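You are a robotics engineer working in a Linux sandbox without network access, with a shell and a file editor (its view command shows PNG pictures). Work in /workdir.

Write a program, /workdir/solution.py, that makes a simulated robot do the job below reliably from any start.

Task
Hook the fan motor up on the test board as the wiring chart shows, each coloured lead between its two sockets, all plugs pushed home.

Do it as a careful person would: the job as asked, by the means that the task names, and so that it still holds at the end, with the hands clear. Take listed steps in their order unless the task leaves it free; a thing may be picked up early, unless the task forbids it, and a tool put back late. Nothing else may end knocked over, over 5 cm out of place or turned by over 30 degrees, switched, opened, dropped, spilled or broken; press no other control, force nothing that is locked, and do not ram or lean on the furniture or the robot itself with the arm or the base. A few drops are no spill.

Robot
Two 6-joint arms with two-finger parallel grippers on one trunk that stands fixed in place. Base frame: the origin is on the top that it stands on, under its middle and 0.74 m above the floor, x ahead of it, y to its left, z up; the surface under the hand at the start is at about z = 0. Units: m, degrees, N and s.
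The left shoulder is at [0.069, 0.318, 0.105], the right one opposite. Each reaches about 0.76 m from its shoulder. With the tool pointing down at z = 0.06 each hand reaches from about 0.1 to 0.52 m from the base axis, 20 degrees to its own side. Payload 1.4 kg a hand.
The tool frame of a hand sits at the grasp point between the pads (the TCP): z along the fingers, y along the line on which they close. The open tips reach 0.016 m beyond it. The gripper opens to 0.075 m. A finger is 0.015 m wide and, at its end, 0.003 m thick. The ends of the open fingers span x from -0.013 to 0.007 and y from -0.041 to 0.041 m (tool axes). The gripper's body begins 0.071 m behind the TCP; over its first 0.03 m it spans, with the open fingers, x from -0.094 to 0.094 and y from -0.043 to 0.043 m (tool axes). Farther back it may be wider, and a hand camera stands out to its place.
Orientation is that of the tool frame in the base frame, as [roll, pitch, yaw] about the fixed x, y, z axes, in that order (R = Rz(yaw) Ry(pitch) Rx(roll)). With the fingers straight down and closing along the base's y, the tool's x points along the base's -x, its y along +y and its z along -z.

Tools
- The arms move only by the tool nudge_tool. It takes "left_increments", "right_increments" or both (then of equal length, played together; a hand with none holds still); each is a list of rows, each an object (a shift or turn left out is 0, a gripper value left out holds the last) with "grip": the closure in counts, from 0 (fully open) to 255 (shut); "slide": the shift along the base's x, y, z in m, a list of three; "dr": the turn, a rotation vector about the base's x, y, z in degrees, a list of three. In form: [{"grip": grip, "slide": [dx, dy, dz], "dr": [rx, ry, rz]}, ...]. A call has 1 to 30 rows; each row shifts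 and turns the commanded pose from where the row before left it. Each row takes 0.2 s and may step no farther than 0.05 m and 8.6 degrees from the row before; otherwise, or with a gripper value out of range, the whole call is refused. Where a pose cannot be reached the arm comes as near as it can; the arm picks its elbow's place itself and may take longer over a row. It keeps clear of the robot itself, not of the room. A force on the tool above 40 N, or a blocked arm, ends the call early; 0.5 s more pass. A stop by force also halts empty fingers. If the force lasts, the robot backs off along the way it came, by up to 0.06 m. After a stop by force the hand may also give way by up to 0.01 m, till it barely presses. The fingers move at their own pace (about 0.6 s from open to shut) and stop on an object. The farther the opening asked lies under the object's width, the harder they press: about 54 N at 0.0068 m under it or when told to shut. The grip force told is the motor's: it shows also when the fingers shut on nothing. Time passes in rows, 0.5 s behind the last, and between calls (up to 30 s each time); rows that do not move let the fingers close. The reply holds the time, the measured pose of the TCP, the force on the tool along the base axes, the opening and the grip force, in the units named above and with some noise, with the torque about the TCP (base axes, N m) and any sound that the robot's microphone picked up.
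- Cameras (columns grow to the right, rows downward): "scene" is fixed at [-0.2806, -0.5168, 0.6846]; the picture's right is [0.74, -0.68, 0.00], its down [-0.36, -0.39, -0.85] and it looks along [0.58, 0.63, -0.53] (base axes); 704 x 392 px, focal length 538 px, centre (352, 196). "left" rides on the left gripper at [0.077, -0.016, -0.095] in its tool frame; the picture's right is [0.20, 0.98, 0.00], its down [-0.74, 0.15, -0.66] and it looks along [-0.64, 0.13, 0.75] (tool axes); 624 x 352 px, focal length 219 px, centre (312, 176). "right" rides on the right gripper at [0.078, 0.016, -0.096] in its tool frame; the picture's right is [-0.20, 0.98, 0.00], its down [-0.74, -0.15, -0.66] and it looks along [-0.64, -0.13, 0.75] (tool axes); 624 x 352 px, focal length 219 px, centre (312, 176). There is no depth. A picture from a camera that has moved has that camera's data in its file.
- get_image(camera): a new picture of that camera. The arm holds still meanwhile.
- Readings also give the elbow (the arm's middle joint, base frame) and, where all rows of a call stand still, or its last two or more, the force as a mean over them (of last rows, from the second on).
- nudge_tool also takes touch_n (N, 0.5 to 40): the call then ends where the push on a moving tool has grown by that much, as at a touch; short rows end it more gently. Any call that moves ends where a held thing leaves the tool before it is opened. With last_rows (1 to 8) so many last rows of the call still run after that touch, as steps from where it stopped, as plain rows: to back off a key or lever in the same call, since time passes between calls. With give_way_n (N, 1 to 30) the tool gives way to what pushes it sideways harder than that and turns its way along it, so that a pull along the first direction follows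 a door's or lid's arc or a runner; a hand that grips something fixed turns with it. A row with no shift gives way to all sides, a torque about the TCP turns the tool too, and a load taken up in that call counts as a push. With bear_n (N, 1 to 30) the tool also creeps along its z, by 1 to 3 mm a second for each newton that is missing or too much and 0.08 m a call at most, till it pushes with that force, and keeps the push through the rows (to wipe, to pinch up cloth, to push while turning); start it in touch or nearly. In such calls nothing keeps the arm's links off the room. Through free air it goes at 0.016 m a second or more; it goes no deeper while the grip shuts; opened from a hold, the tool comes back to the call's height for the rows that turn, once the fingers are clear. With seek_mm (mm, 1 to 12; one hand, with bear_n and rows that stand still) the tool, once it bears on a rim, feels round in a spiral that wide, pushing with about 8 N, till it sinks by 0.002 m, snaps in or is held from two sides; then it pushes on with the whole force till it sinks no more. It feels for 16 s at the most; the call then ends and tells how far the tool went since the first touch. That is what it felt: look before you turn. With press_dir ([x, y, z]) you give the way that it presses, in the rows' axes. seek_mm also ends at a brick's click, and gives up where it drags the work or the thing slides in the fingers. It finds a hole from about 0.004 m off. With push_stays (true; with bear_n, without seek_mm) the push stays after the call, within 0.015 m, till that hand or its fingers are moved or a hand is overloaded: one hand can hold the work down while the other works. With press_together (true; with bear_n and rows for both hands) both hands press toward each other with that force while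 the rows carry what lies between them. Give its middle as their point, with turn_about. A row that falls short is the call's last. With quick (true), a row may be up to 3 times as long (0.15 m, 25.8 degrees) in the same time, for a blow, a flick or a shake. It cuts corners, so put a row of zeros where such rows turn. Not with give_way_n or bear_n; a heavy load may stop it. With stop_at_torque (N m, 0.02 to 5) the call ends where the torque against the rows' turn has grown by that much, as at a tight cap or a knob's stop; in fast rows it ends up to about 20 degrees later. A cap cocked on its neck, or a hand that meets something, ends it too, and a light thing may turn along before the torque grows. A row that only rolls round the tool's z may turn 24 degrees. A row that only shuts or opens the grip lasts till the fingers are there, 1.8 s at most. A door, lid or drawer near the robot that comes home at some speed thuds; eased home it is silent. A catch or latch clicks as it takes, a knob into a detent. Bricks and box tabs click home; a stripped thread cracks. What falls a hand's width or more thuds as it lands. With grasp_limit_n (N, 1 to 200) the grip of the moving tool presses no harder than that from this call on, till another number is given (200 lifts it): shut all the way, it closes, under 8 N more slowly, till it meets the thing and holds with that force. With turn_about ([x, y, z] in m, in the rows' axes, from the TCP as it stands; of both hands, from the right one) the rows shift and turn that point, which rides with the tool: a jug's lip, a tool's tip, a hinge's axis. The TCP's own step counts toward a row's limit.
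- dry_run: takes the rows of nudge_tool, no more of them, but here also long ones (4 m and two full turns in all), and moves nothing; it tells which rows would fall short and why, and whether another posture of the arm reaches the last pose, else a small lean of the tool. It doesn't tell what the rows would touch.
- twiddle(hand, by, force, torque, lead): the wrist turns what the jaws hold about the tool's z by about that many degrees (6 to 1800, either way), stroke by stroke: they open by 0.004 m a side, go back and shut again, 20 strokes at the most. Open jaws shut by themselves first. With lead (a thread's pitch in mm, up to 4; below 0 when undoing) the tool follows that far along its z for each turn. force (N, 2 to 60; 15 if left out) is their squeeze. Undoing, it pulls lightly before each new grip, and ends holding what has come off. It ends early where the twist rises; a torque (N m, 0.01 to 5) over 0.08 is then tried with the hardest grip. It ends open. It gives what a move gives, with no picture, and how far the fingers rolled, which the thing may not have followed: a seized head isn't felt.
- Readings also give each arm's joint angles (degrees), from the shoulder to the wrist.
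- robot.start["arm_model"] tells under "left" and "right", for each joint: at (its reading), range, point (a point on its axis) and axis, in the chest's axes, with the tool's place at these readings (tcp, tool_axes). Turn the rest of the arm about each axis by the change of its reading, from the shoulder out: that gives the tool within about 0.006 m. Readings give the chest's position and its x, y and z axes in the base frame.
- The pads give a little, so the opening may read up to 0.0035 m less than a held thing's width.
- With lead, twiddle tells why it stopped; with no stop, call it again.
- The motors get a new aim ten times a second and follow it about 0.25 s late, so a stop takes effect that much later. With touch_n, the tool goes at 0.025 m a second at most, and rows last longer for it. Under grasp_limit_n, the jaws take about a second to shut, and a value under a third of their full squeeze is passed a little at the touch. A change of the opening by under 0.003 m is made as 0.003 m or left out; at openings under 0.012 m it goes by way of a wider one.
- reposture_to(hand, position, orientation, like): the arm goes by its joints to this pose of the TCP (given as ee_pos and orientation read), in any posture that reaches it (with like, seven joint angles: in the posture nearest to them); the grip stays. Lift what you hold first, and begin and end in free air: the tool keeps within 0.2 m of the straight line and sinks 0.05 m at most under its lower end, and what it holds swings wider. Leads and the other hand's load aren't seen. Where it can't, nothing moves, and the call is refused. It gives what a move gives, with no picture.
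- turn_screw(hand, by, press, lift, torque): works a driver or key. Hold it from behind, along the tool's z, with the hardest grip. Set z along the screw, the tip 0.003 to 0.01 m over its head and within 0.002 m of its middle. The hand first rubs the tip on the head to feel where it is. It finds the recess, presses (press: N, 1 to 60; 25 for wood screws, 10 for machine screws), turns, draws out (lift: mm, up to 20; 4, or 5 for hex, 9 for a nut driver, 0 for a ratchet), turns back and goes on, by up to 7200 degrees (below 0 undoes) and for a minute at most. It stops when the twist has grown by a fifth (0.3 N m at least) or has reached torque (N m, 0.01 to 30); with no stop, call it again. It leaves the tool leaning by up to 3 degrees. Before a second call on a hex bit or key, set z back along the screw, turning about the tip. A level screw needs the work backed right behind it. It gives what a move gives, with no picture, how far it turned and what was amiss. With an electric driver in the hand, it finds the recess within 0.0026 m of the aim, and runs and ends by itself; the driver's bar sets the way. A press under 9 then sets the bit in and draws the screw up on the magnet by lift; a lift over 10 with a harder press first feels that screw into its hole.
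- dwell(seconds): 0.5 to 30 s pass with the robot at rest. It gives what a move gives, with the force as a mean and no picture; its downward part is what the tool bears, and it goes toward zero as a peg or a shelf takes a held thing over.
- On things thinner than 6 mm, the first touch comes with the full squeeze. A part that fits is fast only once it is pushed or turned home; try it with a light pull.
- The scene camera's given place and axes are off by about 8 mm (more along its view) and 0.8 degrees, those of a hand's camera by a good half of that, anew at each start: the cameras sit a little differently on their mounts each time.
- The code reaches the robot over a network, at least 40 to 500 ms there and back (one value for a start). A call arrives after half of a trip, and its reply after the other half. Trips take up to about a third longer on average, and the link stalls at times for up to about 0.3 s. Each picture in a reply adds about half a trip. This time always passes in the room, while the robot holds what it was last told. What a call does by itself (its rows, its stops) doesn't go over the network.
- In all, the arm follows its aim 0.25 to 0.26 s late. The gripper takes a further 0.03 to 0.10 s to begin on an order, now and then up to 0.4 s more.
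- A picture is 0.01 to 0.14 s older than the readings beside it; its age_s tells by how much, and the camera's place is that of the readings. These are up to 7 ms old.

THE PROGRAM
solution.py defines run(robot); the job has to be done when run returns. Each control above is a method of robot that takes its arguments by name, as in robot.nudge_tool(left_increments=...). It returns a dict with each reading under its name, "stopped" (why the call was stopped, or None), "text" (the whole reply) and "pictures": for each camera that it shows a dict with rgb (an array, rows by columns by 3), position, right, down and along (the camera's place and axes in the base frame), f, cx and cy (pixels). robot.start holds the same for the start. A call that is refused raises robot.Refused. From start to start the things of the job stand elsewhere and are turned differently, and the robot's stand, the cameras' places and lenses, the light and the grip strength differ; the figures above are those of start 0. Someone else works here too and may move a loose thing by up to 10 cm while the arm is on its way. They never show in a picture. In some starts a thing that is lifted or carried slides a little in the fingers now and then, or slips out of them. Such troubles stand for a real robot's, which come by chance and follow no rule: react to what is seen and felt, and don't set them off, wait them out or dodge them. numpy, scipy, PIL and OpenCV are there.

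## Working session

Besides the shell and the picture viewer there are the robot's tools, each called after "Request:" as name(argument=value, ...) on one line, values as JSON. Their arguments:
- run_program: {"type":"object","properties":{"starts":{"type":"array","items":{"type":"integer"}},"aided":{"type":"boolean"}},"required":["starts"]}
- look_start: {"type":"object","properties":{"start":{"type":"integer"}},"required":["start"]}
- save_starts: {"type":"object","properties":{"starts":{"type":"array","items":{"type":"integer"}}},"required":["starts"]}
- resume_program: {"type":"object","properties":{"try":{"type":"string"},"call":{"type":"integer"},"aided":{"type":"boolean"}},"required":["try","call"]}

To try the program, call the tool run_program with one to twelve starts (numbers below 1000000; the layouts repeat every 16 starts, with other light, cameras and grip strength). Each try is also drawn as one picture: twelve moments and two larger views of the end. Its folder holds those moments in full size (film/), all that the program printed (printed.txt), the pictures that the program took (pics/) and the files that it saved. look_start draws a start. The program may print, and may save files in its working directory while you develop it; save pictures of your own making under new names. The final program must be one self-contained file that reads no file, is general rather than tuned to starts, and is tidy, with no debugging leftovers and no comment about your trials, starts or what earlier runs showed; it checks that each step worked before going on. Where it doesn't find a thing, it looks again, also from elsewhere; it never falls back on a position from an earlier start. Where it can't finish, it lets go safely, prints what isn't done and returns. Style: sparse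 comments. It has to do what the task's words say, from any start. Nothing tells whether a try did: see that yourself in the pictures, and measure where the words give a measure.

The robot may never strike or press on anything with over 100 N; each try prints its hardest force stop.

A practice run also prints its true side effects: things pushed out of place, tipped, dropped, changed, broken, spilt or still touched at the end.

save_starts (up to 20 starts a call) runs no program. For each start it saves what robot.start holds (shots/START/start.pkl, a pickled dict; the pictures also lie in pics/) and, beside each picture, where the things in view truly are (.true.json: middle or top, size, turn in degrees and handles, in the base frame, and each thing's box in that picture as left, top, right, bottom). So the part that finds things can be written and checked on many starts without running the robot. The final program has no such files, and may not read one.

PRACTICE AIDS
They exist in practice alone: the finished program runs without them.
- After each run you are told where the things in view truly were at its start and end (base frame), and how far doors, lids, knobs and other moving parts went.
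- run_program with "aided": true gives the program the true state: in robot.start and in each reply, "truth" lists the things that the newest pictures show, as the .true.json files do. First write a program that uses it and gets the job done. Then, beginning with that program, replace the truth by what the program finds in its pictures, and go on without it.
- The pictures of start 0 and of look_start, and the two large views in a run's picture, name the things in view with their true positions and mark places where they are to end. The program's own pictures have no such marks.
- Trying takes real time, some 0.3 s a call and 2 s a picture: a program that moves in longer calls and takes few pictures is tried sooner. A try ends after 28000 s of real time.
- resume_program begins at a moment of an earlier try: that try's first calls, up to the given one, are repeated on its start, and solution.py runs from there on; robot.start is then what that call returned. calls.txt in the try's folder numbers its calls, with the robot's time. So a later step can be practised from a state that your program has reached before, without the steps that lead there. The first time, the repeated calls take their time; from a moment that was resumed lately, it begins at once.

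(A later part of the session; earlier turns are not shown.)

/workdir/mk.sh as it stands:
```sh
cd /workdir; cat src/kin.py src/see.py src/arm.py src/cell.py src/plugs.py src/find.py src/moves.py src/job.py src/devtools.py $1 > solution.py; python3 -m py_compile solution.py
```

```bash
cd /workdir && cat src/arm.py src/find.py src/devtools.py
```

```text
# Calibration terms of an arm: joint offsets, camera shift and turn on its mount, sag, play, shift and tilt of its base.
ERROR_SIGMA = np.array([0.015] * 3 + [0.045] * 3 + [0.006] * 3 + [0.008] * 3 + [0.001, 0.002, 0.006, 0.006]
                       + [0.003] * 3 + [0.005] * 3 + [0.012] * 2)
JOINT_LAG = np.radians([0.19, 0.55, 0.55, 0.38, 0.29, 0.3])
JOINT_STIFFNESS = np.array([80, 80, 80, 11, 11, 11])
JOINT_STEP = np.radians([5, 5, 5, 7, 7, 8])
OPEN = 0.075


class Setback(Exception):
    """A step did not work; the job may try again."""


class Stranded(Setback):
    """A loose plug lies where it cannot be seen or taken."""


@contextmanager
def attempt():
    try:
        yield
    except Setback as setback:
        print(setback)


def persist(step, *args):
    """Does a step, and once or twice more if it does not work."""
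    for _ in range(2):
        with attempt():
            return step(*args)
    return step(*args)


class Arm:
    """One arm: turns readings into true poses, and true targets into rows for the robot."""

    def __init__(self, robot, side):
        self.robot, self.side = robot, side
        self.chain = Chain(robot.start["arm_model"][side], np.array(robot.start["chest position"]))
        self.error, self.sightings, self.tip_pixels = np.zeros(len(ERROR_SIGMA)), [], None
        self.play, self.way, self.trim, self.adrift = 0.0, np.zeros(6), np.zeros(6), False
        self.held, self.tether, self.snapped, self.snags = None, None, False, 0
        self.twin, self.barred = None, []
        self.outlet = 1  # the held plug's lead leaves the fingers away from the camera; -1: toward it
        self.note(robot.start)
        self.aim, self.want, self.home = self.read, self.q, self.q
        self.lens = View(robot.start["pictures"][side])
        p, R = self.read
        self.mount = (self.lens.position - p) @ R, R.T @ self.lens.axes

    def note(self, reply):
        self.read = (np.array(reply[self.side + "_ee_pos"]),
                     Rotation.from_euler("xyz", reply[self.side + "_orientation"], degrees=True).as_matrix())
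        self.q, self.angles = self.chain.inverse(*self.read), list(reply[self.side + "_joint angles"])
        if np.isnan(self.q).any():
            self.q = np.radians(self.angles)[self.chain.used]
        self.opening, self.time = reply[self.side + "_opening"], reply["time_s"]
        self.force = np.array(reply[self.side + "_ft_force"])

    def loads(self, q):
        """Rough torques of gravity on the middle joints, their signs at the wrist, and the side of the play."""
        p, R, points, axes = self.chain.frames(q)
        lever = 10 * ((p + R @ [-0.04, 0, -0.1])[..., None, :] - points[..., 1:5, :])
        lever[..., :2, :] += 4 * (points[..., 3:4, :] - points[..., 1:3, :])
        lever[..., 0, :] += 8 * (points[..., 2, :] - points[..., 1, :])
        torque = (np.cross(UP, lever) * axes[..., 1:5, :]).sum(-1)
        return np.concatenate([torque, np.tanh(torque[..., 2:] / 0.1), np.full_like(torque[..., :1], self.play)], -1)

    @staticmethod
    def offsets(error, loads):
        return error[:6] + (error[12:19] * loads) @ np.eye(6)[[1, 2, 3, 4, 3, 4, 0]]

    def frames(self, q, loads=None, error=None):
        """True pose of the tool and places of the joints at these joint readings."""
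        error = self.error if error is None else error
        p, R, points, _ = self.chain.frames(q + self.offsets(error, self.loads(q) if loads is None else loads))
        tilt, base = rot([*error[22:], 0]), self.chain.base + error[19:22]
        return (p - self.chain.base) @ tilt.T + base, tilt @ R, (points - self.chain.base) @ tilt.T + base

    def pose(self, q=None, loads=None, error=None):
        return self.frames(self.q if q is None else q, loads, error)[:2]

    def joints(self, p, R):
        tilt, base = rot([*self.error[22:], 0]), self.chain.base + self.error[19:22]
        q = self.chain.inverse((p - base) @ tilt + self.chain.base, tilt.T @ R)
        return q - self.offsets(self.error, self.loads(q - self.error[:6]))

    def camera(self, p, R, error=None):
        error = self.error if error is None else error
        return p + R @ (self.mount[0] + error[6:9]), R @ rot(error[9:12]) @ self.mount[1]

    def look(self):
        """A new picture, placed by the calibration."""
        view = View(self.robot.get_image(camera=self.side)["pictures"][self.side])
        R = view.axes @ self.mount[1].T
        q = self.chain.inverse(view.position - R @ self.mount[0], R)
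        self.q = self.q if np.isnan(q).any() else q
        view.q, view.loads, view.tool, view.opening = self.q, self.loads(self.q), self.pose(), self.opening
        view.position, view.axes = self.camera(*view.tool)
        return view

    def play_rows(self, rows, options):
        """Makes one call, keeps track of the commanded pose, and returns what cut the call short."""
        try:
            reply = self.robot.nudge_tool(**{self.side + "_increments": rows}, **options)
        except self.robot.Refused as refusal:
            return f"refused, {refusal}"
        self.note(reply)
        self.snapped |= bool(re.search(r"heard.*snap", reply["text"]))
        steps = np.array([row["slide"] + row["dr"] for row in rows])
        short = re.search(r"out of reach.*?row (\d+).*?short by ([\d.]+) m", reply["text"])
        if short:
            steps = steps[:int(short[1])]
            steps[-1] *= max(1 - float(short[2]) / (norm(steps[-1, :3]) + 1e-6), 0)
        for step in steps:
            self.aim = self.aim[0] + step[:3], rot(np.radians(step[3:])) @ self.aim[1]
        self.aim = self.read if reply["stopped"] else self.aim
        return reply["stopped"] or ("out of reach" if "out of reach" in reply["text"] else None)

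    def restart(self):
        """A stop leaves the commanded pose only roughly known; this sets it to where the hand is."""
        self.note(self.robot.dwell(seconds=0.5))
        p, R = self.read
        try:
            self.robot.reposture_to(hand=self.side, position=p.tolist(), like=self.angles,
                                    orientation=Rotation.from_matrix(R).as_euler("xyz", degrees=True).tolist())
            self.aim, self.adrift = self.read, False
        except self.robot.Refused as refusal:
            print(refusal)

    def run(self, path, grip=None, hold=0, free=True, lead=True, **options):
        """Plays joint vectors, a row each, ahead of the joints' friction; in free air it also learns their offsets."""
        if not np.isfinite(path).all():
            raise Setback(f"the {self.side} arm cannot get there")
        free = free and len(path) > 0
        if free and self.adrift:
            self.restart()
        rows, last = [], self.aim
        for q in path:
            step = q - self.want
            self.way = np.clip(self.way + step / 0.002, -1, 1) if lead else self.way
            self.play = float(np.clip(self.play + step[0] / 0.006, -1, 1))
            command = np.clip(q + self.trim + self.way * JOINT_LAG, self.chain.lo + 0.012, self.chain.hi - 0.012)
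            p, R = self.chain.forward(command)
            shift, turn = p - last[0], rotvec(R @ last[1].T)
            n = math.ceil(max(norm(shift) / 0.049, norm(turn) / 0.148, 1e-3))
            rows += [{"slide": (shift / n).tolist(), "dr": np.degrees(turn / n).tolist()} for _ in range(n)]
            last, self.want = (p, R), q
        rows += [{"slide": [0.0] * 3, "dr": [0.0] * 3} for _ in range(hold)]
        if grip is not None:
            rows = [dict(row, grip=int(np.clip(round(255 * (1 - grip / OPEN)), 0, 255))) for row in rows]
        for i in range(0, len(rows), 30):
            trouble = self.play_rows(rows[i:i + 30], options)
            if trouble:
                self.want, self.way, self.adrift, self.twin.adrift = self.q, np.zeros(6), True, True
                self.snags += free and "force" in trouble
                self.barred += [self.q] * ("reach" in trouble)
                raise Setback(f"the {self.side} arm stopped: {trouble}")
        if free and norm(self.pose()[0] - self.pose(self.want)[0]) > 0.025:
            self.run(sweep(self.want, self.q), free=False)
            self.snags, self.adrift = self.snags + 1, True
            raise Setback(f"something holds the {self.side} hand back")
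        if free:
            self.trim = np.clip(self.trim + 0.6 * np.clip(self.want - self.q, -0.012, 0.012), -0.04, 0.04)

    def line(self, p, R, step=0.025, start=None):
        """Joint vectors along the straight way to this pose."""
        p0, R0 = self.pose(self.want if start is None else start)
        turn = rotvec(R @ R0.T)
        n = math.ceil(max(norm(p - p0) / step, norm(turn) / 0.13, 1e-3))
        t = np.arange(1, n + 1)[:, None] / n
        path = self.joints(p0 + t * (p - p0), rot(t * turn) @ R0)
        if self.chain.slack(path).min() < 0.005:
            raise Setback(f"the {self.side} arm cannot go straight there")
        return list(path)

    @staticmethod
    def run_up(path):
        """Backs every joint off first, so that friction acts the same way all along the path."""
        return [path[0], path[0] - np.where(path[-1] - path[0] < -0.002, -0.012, 0.012), *path]

    def press(self, q, point, force):
        """The joint aims that make the soft arm, at q, push with this force at a point of the tool's frame."""
        p, R, points, axes = self.chain.frames(q)
        return q + (np.cross((p + R @ point)[..., None, :] - points, force) * axes).sum(-1) / JOINT_STIFFNESS

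    def where(self, point):
        p, R = self.pose()
        return p + R @ point


def sweep(q0, q1):
    n = math.ceil(max((abs(q1 - q0) / JOINT_STEP).max(), 1e-3))
    return [q0 + (q1 - q0) * k / n for k in range(1, n + 1)]


class Finder:
    """Keeps track of the loose plugs, and searches for them."""

    def __init__(self, cell):
        self.cell, self.known, self.duds = cell, {colour: [] for colour in PLASTICS}, []
        grid = cell.place(plane_grid(-0.33, 0.42, -0.58, 0.59, RADIUS, 0.025)).reshape(-1, 3)
        for height in (0.012, DECK):
            grid[cell.room(grid) < 0, 2] = height + RADIUS
        self.grid = grid[(cell.room(grid) > 0) & (grid[:, 0] > 0)]

    def trust(self, plug):
        """A plug's score, less what speaks against it: the print on the board, or a grip that found nothing."""
        on_board = self.cell.off_plate(plug.at(HOLD)) == 0
        return plug.score - 0.3 * on_board - 0.12 * sum(plug.near(dud) for dud in self.duds)

    def trusted(self, colour, least=0.5):
        return sorted((plug for plug in self.known[colour] if self.trust(plug) > least), key=self.trust)[::-1]

    def look(self, arm):
        scene = Scene(self.cell, arm, arm.look())
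        for colour, old in self.known.items():
            found = find_plugs(scene, colour)
            self.known[colour] = found + [plug for plug in old if not scene.covers(plug.at(np.c_[[PIN, 0.05]])).all()
                                          and not any(plug.near(new, 0.02) for new in found)]
        return scene

    def search(self, colour, hints, anchor):
        """Looks where a plug is most likely, then farther afield, until one shows."""
        cell, local = self.cell, self.cell.local(self.grid)
        outside = norm(np.maximum(abs(local[:, :2] - [0.1, 0]) - [0.155, 0.2], 0))
        weight = np.where(outside > 0, np.exp(-outside / 0.1), 0.2) * (0.02 if hints else 1)
        weight = weight + sum(np.exp(-norm(self.grid - hint) / 0.04) for hint in hints)
        if anchor is not None:
            weight = weight * (norm(self.grid - anchor) < TETHER + 0.12)
        self.known[colour] = []
        outlooks = [cell.outlooks(arm, [-0.25, -0.5, 0.07], [0.3, 0.5, 0.22], self.grid, 0.95, 0.035) for arm in cell.arms]
        for k in range(12 if anchor is None else 4):
            options = []
            for arm, (q, seen, rays) in zip(cell.arms, outlooks):
                worth = (seen * np.clip((RANGE - norm(rays)) / 0.15, 0, 1)) @ weight / weight.sum()
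                worth *= np.exp(-0.25 * abs(q - arm.q).max(1))
                options.append((worth.max(), arm, q[worth.argmax()]))
            _, arm, q = max(options, key=lambda option: option[0])
            cell.travel(arm, q, OPEN, then=[q])
            scene = self.look(arm)
            if self.trusted(colour, 0.55 - 0.025 * k):
                return self.trusted(colour, 0.55 - 0.025 * k)
            weight = weight * np.where(scene.covers(self.grid), 0.1, 0.9)
            weight = weight + sum(0.05 * weight.sum() * np.exp(-norm(self.grid - plug.at(HOLD)) / 0.015)
                                  for plug in self.trusted(colour, 0.35) if plug.score > 0.35)
        return []


import pickle, os, time, sys, copy, traceback
np.set_printoptions(precision=4, suppress=True, linewidth=200)
cv2.setNumThreads(1)
def TR(az,lean,tilt=0): return tool_axes(math.radians(az),math.radians(lean),math.radians(tilt))
class Rec:
    def __init__(s,robot,base=0): s.r=robot; s.start=robot.start; s.Refused=robot.Refused; s.log=[('start',None,robot.start)]; s.last=robot.start; s.base=base
    def __getattr__(s,name):
        if name.startswith('__'): raise AttributeError(name)
        def f(**kw):
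            out=getattr(s.r,name)(**kw); o=dict(out); o['pictures']={k:{a:b for a,b in p.items() if a!='rgb'} for k,p in out.get('pictures',{}).items()}; s.log.append((name,kw,o))
            if 'left_ee_pos' in out: s.last=out
            return out
        return f
LINES=[]; VIEWS={}; CTX={}; EVENTS=[]
def callno(): return len(CTX['rec'].log)-1+CTX['rec'].base
def say(*a): LINES.append(' '.join(str(x) for x in a))
def mm(v): return np.round(np.asarray(v)*1000,1)
def who(n=2): return '/'.join(f.name for f in traceback.extract_stack()[-n-3:-n] if f.name not in('wrapped','run','wire'))
def event(kind,**kw): EVENTS.append(dict(kw,kind=kind,call=callno(),t=CTX['rec'].last['time_s'],colour=CTX.get('colour'),name=CTX.get('name')))
View.__getstate__=lambda s:{k:x for k,x in s.__dict__.items() if k not in('rgb','log')}
_look=Arm.look
def look(self):
    v=_look(self)
    if 'rec' in CTX:
        cell=CTX['job'].cell; o=self.twin; v.call=callno()
        VIEWS[v.call]=dict(v.__getstate__(),side=self.side,who=who(),held=self.held and (self.held.tip.copy(),self.held.axis.copy()),colour=CTX.get('colour'),name=CTX.get('name'),boxes=cell.boxes,other=(o.q,o.opening))
        say(f'#{v.call} look {self.side[0]} {who()}')
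    return v
Arm.look=look
_run=Arm.run
def arm_run(self,path,*a,**kw):
    try: _run(self,path,*a,**kw)
    finally:
        if 'rec' in CTX: rep(self,who()+f' n{len(path)}')
Arm.run=arm_run
def rep(arm,tag=''):
    p,R=arm.pose(); g,G=arm.pose(arm.want); out=arm.robot.last; cell=CTX['job'].cell
    extra=[l for l in out['text'].split('\n') if not any(l.startswith(k) for k in ('time_s','left_','right_','chest','left joints allow','right joints allow'))]
    ins=CTX.get('ins'); tip=f' tip{mm(ins.tip())}' if ins and arm.held is not None else ''
    say(f"#{callno()} {out['time_s']} {arm.side[0]} {tag} p{np.round(cell.local(p)*1000).astype(int)} e{mm(p-g)} r{np.round(np.degrees(rotvec(R@G.T)),1)} F{arm.force} op {arm.opening}{tip}",extra or '')
def spy(owner,name,before=None,after=None):
    f=owner[name] if isinstance(owner,dict) else getattr(owner,name)
    def wrapped(*a,**kw):
        if 'rec' not in CTX: return f(*a,**kw)
        if before: before(*a,**kw)
        try: out=f(*a,**kw)
        except Setback as e:
            if not hasattr(e,'told'): e.told=1; say('SETBACK',name,e); event('setback',where=name,why=str(e))
            raise
        if after: after(out,*a,**kw)
        return out
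    owner.__setitem__(name,wrapped) if isinstance(owner,dict) else setattr(owner,name,wrapped)
def pl(p): cell=CTX['job'].cell; return f"{np.round(cell.local(p.at(HOLD))*1000).astype(int)} yaw {np.degrees(bearing(p.axis)):.0f} pitch {np.degrees(np.arcsin(p.axis[2])):.0f} s{p.score:.2f}"
def _connect(job,colour): CTX.update(colour=colour,name=None,ins=None); checkpoint(job,f'c{callno()}'); say('=====',colour,job.vacant(colour),'cpu %.0f'%time.process_time()); event('connect'); finish(CTX['rec'],False)
spy(Job,'connect',_connect)
spy(Job,'fetch',None,lambda out,job,c:(CTX.update(name=out[1]),event('fetched',side=out[0].side,angle=angle_of(out[0].held))))
spy(Job,'put_down',lambda *a:(CTX.update(ins=None),event('put_down')))
spy(globals(),'hoist',lambda *a:event('hoist'))
def _laid(o,job,c,arm,name):
    if job.laid is None: return event('note',text='NOLAY')
    t='lay%s%.0f/%.1f'%(np.round(job.cell.local(job.laid[1])[:2]*1000).astype(int),np.degrees(bearing(job.laid[2])),job.laid[0]); say('   ',t); event('note',text=t,spot=job.laid[1],axis=job.laid[2])
spy(Job,'lay_out',lambda job,c,arm,name:(CTX.update(name=name,ins=None),setattr(job,'laid',None)),_laid)
spy(Job,'recover')
spy(Cell,'untangle',lambda *a:event('note',text='UNTANGLE'))
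spy(Job,'reseat',lambda job,c,name:(CTX.update(colour=c,name=name,ins=None),checkpoint(job,f'c{callno()}'),say('===== FREE',c),event('note',text='FREE')))
spy(Socket,'pull',lambda s:(CTX.update(ins=s),event('note',text='pull')))
spy(Socket,'clear',lambda s,w:event('note',text='SWEEP'))
spy(Socket,'grasp',lambda s:CTX.update(ins=s))
def _plan(w,job,plug,names,arms):
    if 'prospect' not in who(3): say('   plan',pl(plug),'->','none' if len(w)==1 else f'{w[1].side} cost {w[0]:.2f} phi {np.degrees(w[3]):.0f} open {w[4]} to {w[5]}'); CTX['plug']=plug
spy(Job,'plan',None,_plan)
spy(Finder,'look',None,lambda sc,f,arm:say('   known',CTX['colour'],[pl(p) for p in f.known[CTX['colour']][:4]]))
spy(globals(),'take',lambda cell,arm,*a:event('take',plug=pl(CTX['plug'])))
spy(globals(),'pivot',lambda cell,arm,wall:(CTX.update(ins=None),say('   wall',wall),event('pivot',wall=wall,var=VAR['pivot'],angle=angle_of(arm.held))))
spy(globals(),'gauge',None,lambda o,cell,arm,wall,flat:(say('   GAUGE T',mm(o.tip),'phi %.1f'%np.degrees(angle_of(o))),event('gauge',tip=o.tip.copy(),angle=angle_of(o),wall=wall,side=arm.side)))
spy(Socket,'face',None,lambda o,s:(say('   FACE %.0f'%np.degrees(s.tried[-1]),'outlet',s.arm.outlet,'mate at %.0f'%np.degrees(bearing(s.mate-s.place))),event('note',text='h%.0f/%.0f'%(np.degrees(s.tried[-1]),np.degrees(bearing(s.mate-s.place))))))
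spy(Socket,'approach',lambda s:CTX.update(ins=s),lambda o,s:say('   T',mm(s.arm.held.tip),'phi %.1f'%np.degrees(angle_of(s.arm.held)),'socket corr',mm(s.place-s.cell.place(SOCKETS[CTX['name']]))))
spy(Socket,'wiggle',None,lambda o,s,spot:event('wiggle',tip=s.tip()))
spy(Socket,'enter',None,lambda o,s:event('entered',T=(s.place+s.tip()[2]*UP-s.arm.pose()[0])@s.arm.pose()[1],guess=s.arm.held.tip.copy(),ok=o))
spy(Socket,'land',None,lambda o,s,spot:event('land',spot=spot,tip=s.tip()))
def _seated(o,s,limit):
    p,R=s.arm.pose(); T=(s.place-HOME*UP-p)@R; ax=-UP@R
    say('   SEATED T',mm(T),'phi %.1f side %.1f'%(np.degrees(np.arctan2(ax[0],ax[2])),np.degrees(ax[1]))); event('seated',T=T,axis=ax,side=s.arm.side,guess=s.arm.held.tip.copy(),snap=s.arm.snapped)
spy(Socket,'seat',None,_seated)
def finish(rec,full=True):
    open('say.txt','w').write('\n'.join(LINES)+'\n')
    if full: pickle.dump(rec.log,open('log.pkl','wb')); pickle.dump(VIEWS,open('views.pkl','wb')); pickle.dump(EVENTS,open('events.pkl','wb'))
class _P(pickle.Pickler):
    def persistent_id(s,o):
        if isinstance(o,Rec) or type(o).__name__ in('Fake','Sim'): return 'robot'
        if isinstance(o,type) and globals().get(o.__name__) is o and o.__module__ not in ('builtins',) and not o.__module__.startswith(('scipy','numpy')): return o.__name__
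def checkpoint(job,name):
    with open(name+'.pkl','wb') as f: _P(f).dump(job)
def restore(robot,f):
    class U(pickle.Unpickler):
        def persistent_load(s,k): return robot if k=='robot' else globals()[k]
    return U(open(f,'rb')).load()
def session(robot,body,resume=None):
    rec=Rec(robot,int(resume.split('/c')[-1][:-4]) if resume else 0); job=restore(rec,resume) if resume else Job(rec); CTX.update(rec=rec,job=job)
    import builtins; globals()['print']=lambda *a:say('PRINT',*a)
    try: body(job)
    except Exception: say(traceback.format_exc()); builtins.print('CRASH',traceback.format_exc()[-300:])
    finally:
        checkpoint(job,f'c{callno()}'); finish(rec); builtins.print('seated',len(job.cell.seated),'setbacks',sum(e['kind']=='setback' for e in EVENTS),'cpu %.0f'%time.process_time())
```

```bash
cd /workdir && cat src/see.py src/plugs.py; head -50 src/kin.py
```

```text
DECK = 0.046
SOCKETS = {name: np.array([0.0, y, DECK]) for name, y in
           zip("N L IN 1 2 3 A B".split(), (0.154, 0.118, 0.054, 0.018, -0.018, -0.054, -0.118, -0.154))}
SOCKETS.update({name: np.array([0.118, 0.084 - 0.036 * i, DECK])
                for i, name in enumerate("COM LOW MID HI RUN AUX".split())})
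WIRING = {"blue": ("N", "COM"), "brown": ("L", "IN"), "white": ("1", "LOW"), "yellow": ("2", "MID"),
          "red": ("3", "HI"), "black": ("A", "RUN"), "purple": ("B", "AUX")}  # as on the chart
MATES = {a: b for ends in WIRING.values() for a, b in (ends, ends[::-1])}
SOCKET_XYZ = np.array(list(SOCKETS.values()))
SOCKET_TINT = np.array([-0.15] * 2 + [0.0] * 4 + [-0.9] * 2 + [0.33] * 6)


def blur(image, sigma):
    return cv2.GaussianBlur(image, (0, 0), sigma)


class View:
    """A picture with the best known pose of its camera."""

    def __init__(self, picture, position=None, axes=None):
        self.rgb = picture["rgb"]
        self.f, self.centre = picture["f"], np.array([picture["cx"], picture["cy"]])
        given = Rotation.from_matrix(np.c_[picture["right"], picture["down"], picture["along"]]).as_matrix()
        self.position = np.array(picture["position"], float) if position is None else position
        self.axes = given if axes is None else axes
        self.log = np.log(self.rgb.astype(np.float32) + 8)

    def project(self, points, position=None, axes=None):
        d = (points - (self.position if position is None else position)) @ (self.axes if axes is None else axes)
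        return self.centre + self.f * d[..., :2] / np.maximum(d[..., 2:], 1e-3)

    def ray(self, uv):
        uv = np.asarray(uv, float)
        return np.concatenate([(uv - self.centre) / self.f, np.ones_like(uv[..., :1])], -1) @ self.axes.T

    def on_plane(self, uv, z):
        d = self.ray(uv)
        return self.position + d * (z - self.position[2]) / d[..., 2:]

    def shows(self, points, margin=2):
        uv = self.project(points)
        return ((uv > margin) & (uv < np.array(self.rgb.shape[1::-1]) - margin)).all(-1)

    def sample(self, image, points):
        uv = np.clip(self.project(points) - 0.5, -1e3, 1e4).astype(np.float32)
        return cv2.remap(image, uv[..., 0], uv[..., 1], cv2.INTER_LINEAR, borderMode=cv2.BORDER_REPLICATE)


def plane_grid(x0, x1, y0, y1, z, step):
    return np.stack(np.broadcast_arrays(np.arange(x0, x1, step)[:, None], np.arange(y0, y1, step)[None], z), -1)


def ring(inner, outer, angle=0.0, spread=4.0):
    y, x = np.mgrid[-13:14, -13:14]
    r = np.hypot(x, y)
    k = np.clip(r - inner + 0.5, 0, 1) * np.clip(outer - r + 0.5, 0, 1) * (abs(wrap(np.arctan2(y, x) - angle)) < spread)
    return (k / k.sum()).astype(np.float32)


DISC_SECTORS = [ring(9.8, 11.8, a, 0.5) - ring(4.5, 6.8, a, 0.6) for a in np.arange(8) * math.pi / 4]


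def disc_maps(view, grid):
    """On a millimetre grid: how much each spot looks like a socket's dark disc, and the tint round it."""
    flat = view.sample(view.log, grid)
    grey = flat.mean(2)
    sectors = np.sort([cv2.filter2D(grey, -1, k) for k in DISC_SECTORS], 0)
    seen = cv2.erode(view.shows(grid).astype(np.uint8), np.ones((21, 21), np.uint8))
    tint = cv2.filter2D(flat[..., 2] - flat[..., 0], -1, ring(9.8, 11.8))
    return np.minimum(1.5 * sectors[0], sectors[2]) * seen, tint


def find_board(view):
    """The number of sockets that agree, and x, y and yaw of the middle of the near row."""
    grid = plane_grid(0.1, 0.65, -0.6, 0.6, DECK, 0.001)
    score, tint = disc_maps(view, grid)
    layers = {t: cv2.dilate(np.clip(score / 0.3, 0, 1) * (abs(tint - t) < 0.35), np.ones((7, 7), np.uint8))
              for t in set(SOCKET_TINT)}
    best = (0.0, None)
    for yaw in np.radians([0, -2, 2, -4, 4, -7, 7, -10, 10]):
        cells = np.round(SOCKET_XYZ @ rot([0, 0, yaw]).T * 1000).astype(int)
        votes = sum(np.roll(layers[t], (-i, -j), (0, 1)) for (i, j, _), t in zip(cells, SOCKET_TINT))
        votes = blur(votes, 1.5)
        top = np.unravel_index(votes.argmax(), votes.shape)
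        if votes[top] > best[0] + 0.5:
            best = (float(votes[top]), np.r_[grid[top][:2], yaw])
    return best


def find_discs(view, sockets, reach):
    """Rows of pixel position and tint, for the dark discs within reach of these sockets."""
    (x0, y0, _), (x1, y1, _) = sockets.min(0) - reach - 0.015, sockets.max(0) + reach + 0.015
    grid = plane_grid(x0, x1, y0, y1, sockets[0, 2], 0.001)
    score, tint = disc_maps(view, grid)
    turn = np.arange(24) * math.pi / 12
    spokes, radii = np.c_[np.cos(turn), np.sin(turn), 0 * turn], np.arange(0.0052, 0.0115, 0.0003)
    basis = np.c_[np.ones(24), spokes[:, :2], np.cos(2 * turn), np.sin(2 * turn)]
    grey, found = np.exp(view.log.mean(2)), []
    for i, j in np.argwhere((score == cv2.dilate(score, np.ones((15, 15), np.uint8))) & (score > 0.2)):
        spot = grid[i, j].copy()
        for _ in range(2):
            edge = np.maximum(np.diff(view.sample(grey, spot + spokes[:, None] * radii[:, None])), 0) ** 3 + 1e-9
            rim = edge @ (radii[1:] - 0.00015) / edge.sum(1)
            fit = np.linalg.lstsq(basis, rim, rcond=None)[0]
            spot[:2] += fit[1:3]
        if np.std(rim - basis @ fit) < 0.0004:
            found.append([*view.project(spot), tint[i, j]])
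    return np.array(found).reshape(-1, 3)


def match_sockets(view, sockets, shift, turn):
    """Which sockets the picture shows, and where; the camera may be off by this shift and turn."""
    reach = min(0.06, 3 * shift + 0.6 * turn)
    discs = find_discs(view, sockets, reach)
    if not len(discs):
        return np.zeros(0, int), np.zeros((0, 2))
    sigma = np.array([shift] * 3 + [turn] * 3)
    barred = 1e3 * ((abs(discs[:, 2:] - SOCKET_TINT) > 0.35) | ((sockets - view.position) @ view.axes[:, 2] < 0.02))
    apart = np.linalg.norm(view.on_plane(discs[:, :2], sockets[0, 2])[:, None] - sockets, axis=2)

    def predict(x):
        return view.project(sockets, view.position + x[:3], rot(x[3:]) @ view.axes)

    best = (0.0, [])
    for seed in np.argwhere((apart < reach) & (barred == 0)):
        pairs, x = [tuple(seed)], np.zeros(6)
        if pairs[0] in best[1]:
            continue
        for _ in range(5):
            uv = predict(x)
            J = np.stack([(predict(x + 1e-5 * e) - uv) / 1e-5 for e in np.eye(6)], -1)
            d, s = np.array(pairs).T
            A, r = J[s].reshape(-1, 6) / 0.6, (discs[d, :2] - uv[s]).ravel() / 0.6
            cov = np.linalg.inv(A.T @ A + np.diag(sigma ** -2.0))
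            x = x + cov @ (A.T @ r - x / sigma ** 2)
            miss = discs[:, None, :2] - predict(x)
            weight = np.linalg.inv(J @ cov @ J.transpose(0, 2, 1) + np.eye(2))
            m = np.einsum("dsi,sij,dsj->ds", miss, weight, miss) + barred
            pairs = [(i, j) for i, j in enumerate(m.argmin(1)) if m[i, j] < 10 and m[:, j].argmin() == i] or pairs
        score = sum(8 - m[i, j] / 2 for i, j in pairs) - ((x / sigma) ** 2).sum() / 2
        if score > best[0]:
            best = (score, pairs)
    d, s = np.array(best[1], int).reshape(-1, 2).T
    return s, discs[d, :2]


# Mean and spread of lightness, log red/green and log green/blue, measured against the table top.
PLASTICS = {"blue": [[-0.43, -0.58, -0.86], [0.35, 0.12, 0.14]], "brown": [[-0.71, 0.27, 0.1], [0.3, 0.045, 0.08]],
            "white": [[0.3, -0.14, -0.24], [0.3, 0.035, 0.06]], "yellow": [[-0.22, 0.03, 1.1], [0.35, 0.06, 0.25]],
            "red": [[-0.67, 0.98, -0.15], [0.35, 0.2, 0.09]], "black": [[-1.15, -0.12, -0.23], [0.3, 0.04, 0.08]],
            "purple": [[-0.38, 0.29, -0.98], [0.35, 0.08, 0.17]]}
SURFACES = np.array([[[0, 0, 0], [0.35, 0.035, 0.07]], [[-0.66, 0.07, 0.01], [0.45, 0.04, 0.09]],
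                     [[0.29, -0.11, -0.16], [0.3, 0.03, 0.05]], [[0.14, -0.15, -0.26], [0.3, 0.03, 0.05]],
                     [[0.11, -0.04, 0.28], [0.35, 0.03, 0.08]], [[0.04, -0.28, -0.34], [0.35, 0.04, 0.06]]])
CONTRAST = {"black": 0.8, "brown": 0.9}  # shadows blur the outline of dark plugs
RADIUS, PIN, HOLD = 0.0065, 0.017, 0.033
RANGE = 0.35
# Points of a plug's outline: distance from the tip, from the axis, outward normal along and across, and weight.
OUTLINE = np.array([[s, side * t, ns, side * nt, w] for side in (-1, 1) for s, t, ns, nt, w in
                    [(s, RADIUS, 0, 1, 1) for s in (0.02, 0.025, 0.03, 0.035, 0.041)]
                    + [(PIN, 0.0039, -1, 0, 1), (PIN, 0.005, -0.9, 0.3, 1), (0.047, 0.0053, 0.3, 0.95, 1),
                       (0.052, 0.0038, 0.3, 0.95, 1), (0.06, 0.002, 0, 1, 0.7), (0.067, 0.002, 0, 1, 0.5)]])


class Plug:
    """A plug's place: the tip of its pin, and the way that it points."""

    def __init__(self, tip, axis, score=0.0):
        self.tip, self.axis, self.score = tip, axis, score

    def at(self, distance):
        return self.tip - distance * self.axis

    def near(self, other, gap=0.012):
        return norm(self.at(HOLD) - other.at(HOLD)) < gap


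def climb(score, start, spread, rng, rounds=8):
    """Cross-entropy search for the best score near `start`."""
    mean, cov = np.array(start, float), np.diag(np.square(spread))
    for _ in range(rounds):
        x = rng.multivariate_normal(mean, cov, 160, method="cholesky")
        elite = x[np.argsort(-score(x))[:20]]
        mean, cov = elite.mean(0), 0.25 * cov + 0.9 * np.cov(elite.T)
    return mean, float(score(mean[None])[0])


class Scene:
    """A hand camera's picture, sorted by colour with the help of what is known to stand in it."""

    def __init__(self, cell, arm, view):
        self.cell, self.view, self.odds, self.shares = cell, view, {}, {}
        h, w = view.rgb.shape[:2]
        rays = view.ray(np.stack(np.meshgrid(np.arange(2, w, 4), np.arange(2, h, 4)), -1))
        boxes = np.r_[[[-0.03 - cell.board[0], -0.6, -1, 0.43, 0.6, 0]], cell.boxes].reshape(-1, 2, 3)
        t = (boxes - cell.local(view.position)) / (rays @ rot([0, 0, cell.board[2]]) + 1e-9)[..., None, None, :]
        near = t.min(-2).max(-1)
        near = np.where((near > 0) & (near < t.max(-2).min(-1)), near, 9.0)
        self.depth, surface = near.min(-1), np.where(near.min(-1) < 9, near.argmin(-1), len(boxes))
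        self.hidden = cv2.resize((surface >= len(SURFACES)).astype(np.uint8), (w, h), interpolation=cv2.INTER_NEAREST)
        self.hide_robot(arm)
        tone = view.log @ np.array([[1 / 3, 1, 0], [1 / 3, -1, 1], [1 / 3, 0, -1]], np.float32)
        known = self.hidden[2::4, 2::4] == 0
        light = tone[2::4, 2::4][known] - SURFACES[surface[known], 0]
        self.tone = tone - (np.median(light, 0) if len(light) > 50 else 0).astype(np.float32)

    def hide_robot(self, arm):
        view, w = self.view, self.view.opening / 2
        finger = np.array([[x, w + y, z] for y0, y1, z, xs in ((-0.0005, 0.0035, 0.016, (0.007, -0.007)),
                                                               (-0.0005, 0.032, -0.066, (0.008, -0.094)))
                           for x in xs for y in (y0, y1)] + [[0.008, w + 0.029, -0.048]])
        palm = np.array([[x, y, z] for x in (-0.094, 0.008) for y in (-0.05, 0.05) for z in (-0.066, -0.09)])
        p, R = view.tool
        for part in (finger, finger * [1, -1, 1], palm):
            cv2.fillConvexPoly(self.hidden, cv2.convexHull(view.project(p + part @ R.T).astype(np.int32)), 1)
        centres, radii = self.cell.spheres(arm.twin, arm.twin.q, arm.twin.opening)
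        feet = [a.chain.base + [0, y, 0] for a in self.cell.arms for y in (-0.065, 0, 0.065)] + [np.zeros(3)]
        self.hide(np.r_[centres, feet], np.r_[radii + 0.015, [0.05] * 7])

    def hide(self, centres, radii):
        ball = unit(np.random.default_rng(0).normal(size=(40, 3)))
        for centre, radius in zip(centres, radii):
            if (centre - self.view.position) @ self.view.axes[:, 2] > radius + 0.01:
                outline = cv2.convexHull(self.view.project(centre + radius * ball).astype(np.int32))
                cv2.fillConvexPoly(self.hidden, outline, 1)

    def share(self, colour):
        """For each pixel, how much of it shows this plastic."""
        if not self.odds:
            kinds = {**PLASTICS, **{k: SURFACES[k] for k in (0, 1, 4, 5)}}
            tone = blur(self.tone, 0.6)
            odds = {k: (1 + np.square((tone - mean) / spread).sum(-1) / 5) ** -4 / spread.prod()
                    for k, (mean, spread) in zip(kinds, np.array(list(kinds.values()), np.float32))}
            total = sum(odds.values())
            self.odds = {k: odds[k] / total for k in PLASTICS}
        if colour not in self.shares:
            rgb = self.view.rgb.astype(np.float32)
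            sure = cv2.morphologyEx((self.odds[colour] > 0.5).astype(np.float32), cv2.MORPH_OPEN, np.ones((3, 3)))
            own, ground = (blur(rgb * mask[..., None], 4) / (blur(mask, 4)[..., None] + 1e-4)
                           for mask in (sure, 1 - cv2.dilate(sure, np.ones((5, 5)))))
            mix = ((rgb - ground) * (own - ground)).sum(-1) / (np.square(own - ground).sum(-1) + 200)
            stray = np.square(rgb - ground - mix[..., None] * (own - ground)).sum(-1) / (np.square(rgb).sum(-1) + 3000)
            mix = np.clip(2 * mix - 0.5, 0, 1) * np.minimum(100 * blur(sure, 4), 1) * np.exp(-stray / 0.006)
            self.shares[colour] = blur(np.maximum(mix, self.odds[colour]), 0.7)
        return self.shares[colour]

    def masked(self, colour):
        image = np.where(self.hidden, np.float32(np.nan), self.share(colour))
        image[[0, -1]] = image[:, [0, -1]] = np.nan
        return image

    def match(self, image, tip, axis, width=1.0):
        """How well the picture shows plugs at these places, from 0 to 1."""
        ray = tip - 0.03 * axis - self.view.position
        side = unit(np.cross(axis, ray))
        back = np.cross(side, unit(ray))
        s, t, ns, nt, weight = OUTLINE.T
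        bulge = abs((unit(ray) * axis).sum(-1, keepdims=True)) * np.sqrt(RADIUS ** 2 - t ** 2) * (ns < 0)
        edge = tip[:, None] - s[:, None] * axis[:, None] + t[:, None] * side[:, None] - bulge[..., None] * back[:, None]
        width = width * np.maximum(1.3 * norm(ray) / self.view.f, 0.0014)[:, None, None]
        step = width * (ns[:, None] * back[:, None] + nt[:, None] * side[:, None])
        inner, outer = self.view.sample(image, edge - step), self.view.sample(image, edge + step)
        return np.nan_to_num(inner - outer) @ weight / weight.sum()

    def covers(self, points):
        """Whether the picture would show a plug there."""
        ray = points - self.view.position
        free = 1 - cv2.dilate(self.hidden, np.ones((15, 15), np.uint8))
        return (self.view.shows(points, 12) & (norm(ray) < RANGE - 0.03) & (-unit(ray)[:, 2] > 0.4)
                & (self.view.sample(free, points[None])[0] > 0))

    def spots(self, colour):
        """Places where this plastic shows as a patch as wide as a plug."""
        solid = ((self.share(colour) > 0.4) & (self.hidden == 0)).astype(np.uint8)
        depth = cv2.resize(self.depth, solid.shape[::-1], interpolation=cv2.INTER_NEAREST)
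        pixels = blur(cv2.distanceTransform(solid, cv2.DIST_L2, 5), 1.0)
        width, found = pixels * depth / self.view.f, []
        peaks = (pixels == cv2.dilate(pixels, np.ones((9, 9)))) & (pixels > 2) & (width > 0.0035) & (width < 0.016)
        for v, u in sorted(np.argwhere(peaks), key=lambda at: abs(width[tuple(at)] - RADIUS)):
            ray = self.view.ray([u + 0.5, v + 0.5])
            spot = self.view.position + ray * (depth[v, u] - RADIUS / max(-ray[2], 0.3))
            if -unit(ray)[2] > 0.35 and norm(spot - self.view.position) < RANGE and all(norm(spot - other) > 0.02 for other in found):
                found.append(spot)
        return found[:8]


def fit_plug(scenes, colour, spot):
    """The plug that best explains the pictures near this place; one that rests on something is preferred."""
    cell, images = scenes[0].cell, [scene.masked(colour) for scene in scenes]

    def shape(x):
        axis = np.cos(x[:, 4:]) * level(x[:, 3]) + np.sin(x[:, 4:]) * UP
        return x[:, :3] + 0.03 * axis, axis

    def score(x, width=1.0):
        tip, axis = shape(x)
        gap = (cell.room(tip[:, None] - [[0], [PIN], [0.043]] * axis[:, None]) - [0.002, RADIUS, RADIUS]).min(1)
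        return (np.mean([scene.match(image, tip, axis, width=width) for scene, image in zip(scenes, images)], 0)
                - 0.03 * np.log1p((gap / 0.0015) ** 2) - 0.03 * np.log1p((x[:, 4] / 0.07) ** 2))

    yaw, along, across = (a.ravel() for a in np.meshgrid(np.arange(24) * math.pi / 12, np.arange(-3, 4), [-1, 0, 1]))
    seeds = np.c_[spot + 0.004 * along[:, None] * level(yaw) + 0.003 * across[:, None] * level(yaw + 1.57), yaw, 0 * yaw]
    rough = score(seeds, 1.8)
    seeds = seeds[[rough.argmax(), np.argmax(rough - (np.cos(yaw - yaw[rough.argmax()]) > -0.5))]]
    x, best = max((climb(score, seed, [0.003, 0.003, 0.002, 0.15, 0.08], cell.rng) for seed in seeds), key=lambda r: r[1])
    return Plug(*(part[0] for part in shape(x[None])), best / CONTRAST.get(colour, 1))


def find_plugs(scene, colour):
    found = []
    for plug in sorted((fit_plug([scene], colour, spot) for spot in scene.spots(colour)), key=lambda plug: -plug.score):
        if plug.score > 0.35 and not any(plug.near(other) for other in found):
            found.append(plug)
    return found
import math
import re
from contextlib import contextmanager

import numpy as np
import cv2
from scipy.ndimage import gaussian_filter
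from scipy.spatial.transform import Rotation

UP = np.array([0.0, 0.0, 1.0])


def norm(v):
    return np.linalg.norm(v, axis=-1)


def unit(v):
    return v / (norm(v)[..., None] + 1e-12)


def vector(*parts):
    return np.stack(np.broadcast_arrays(*parts), -1).astype(float)


def level(angle):
    return vector(np.cos(angle), np.sin(angle), 0)


def bearing(v):
    return np.arctan2(v[..., 1], v[..., 0])


def wrap(a):
    return (a + math.pi) % (2 * math.pi) - math.pi


def rot(vec):
    return Rotation.from_rotvec(vec).as_matrix()


def rotvec(R):
    return Rotation.from_matrix(R).as_rotvec()


def tool_axes(heading, lean, tilt=0.0):
    """Tool frame whose camera looks toward `heading`; a lean lowers the camera, a tilt lowers one finger."""
    return Rotation.from_euler("ZXY", vector(heading, tilt, -lean)).as_matrix() * [-1, 1, -1]


class Chain:
```

```bash
cd /workdir && cp -r src old/src_v8 && sh mk.sh exp/j3.py && wc solution.py
```

```text
 1807 11592 96936 solution.py
```

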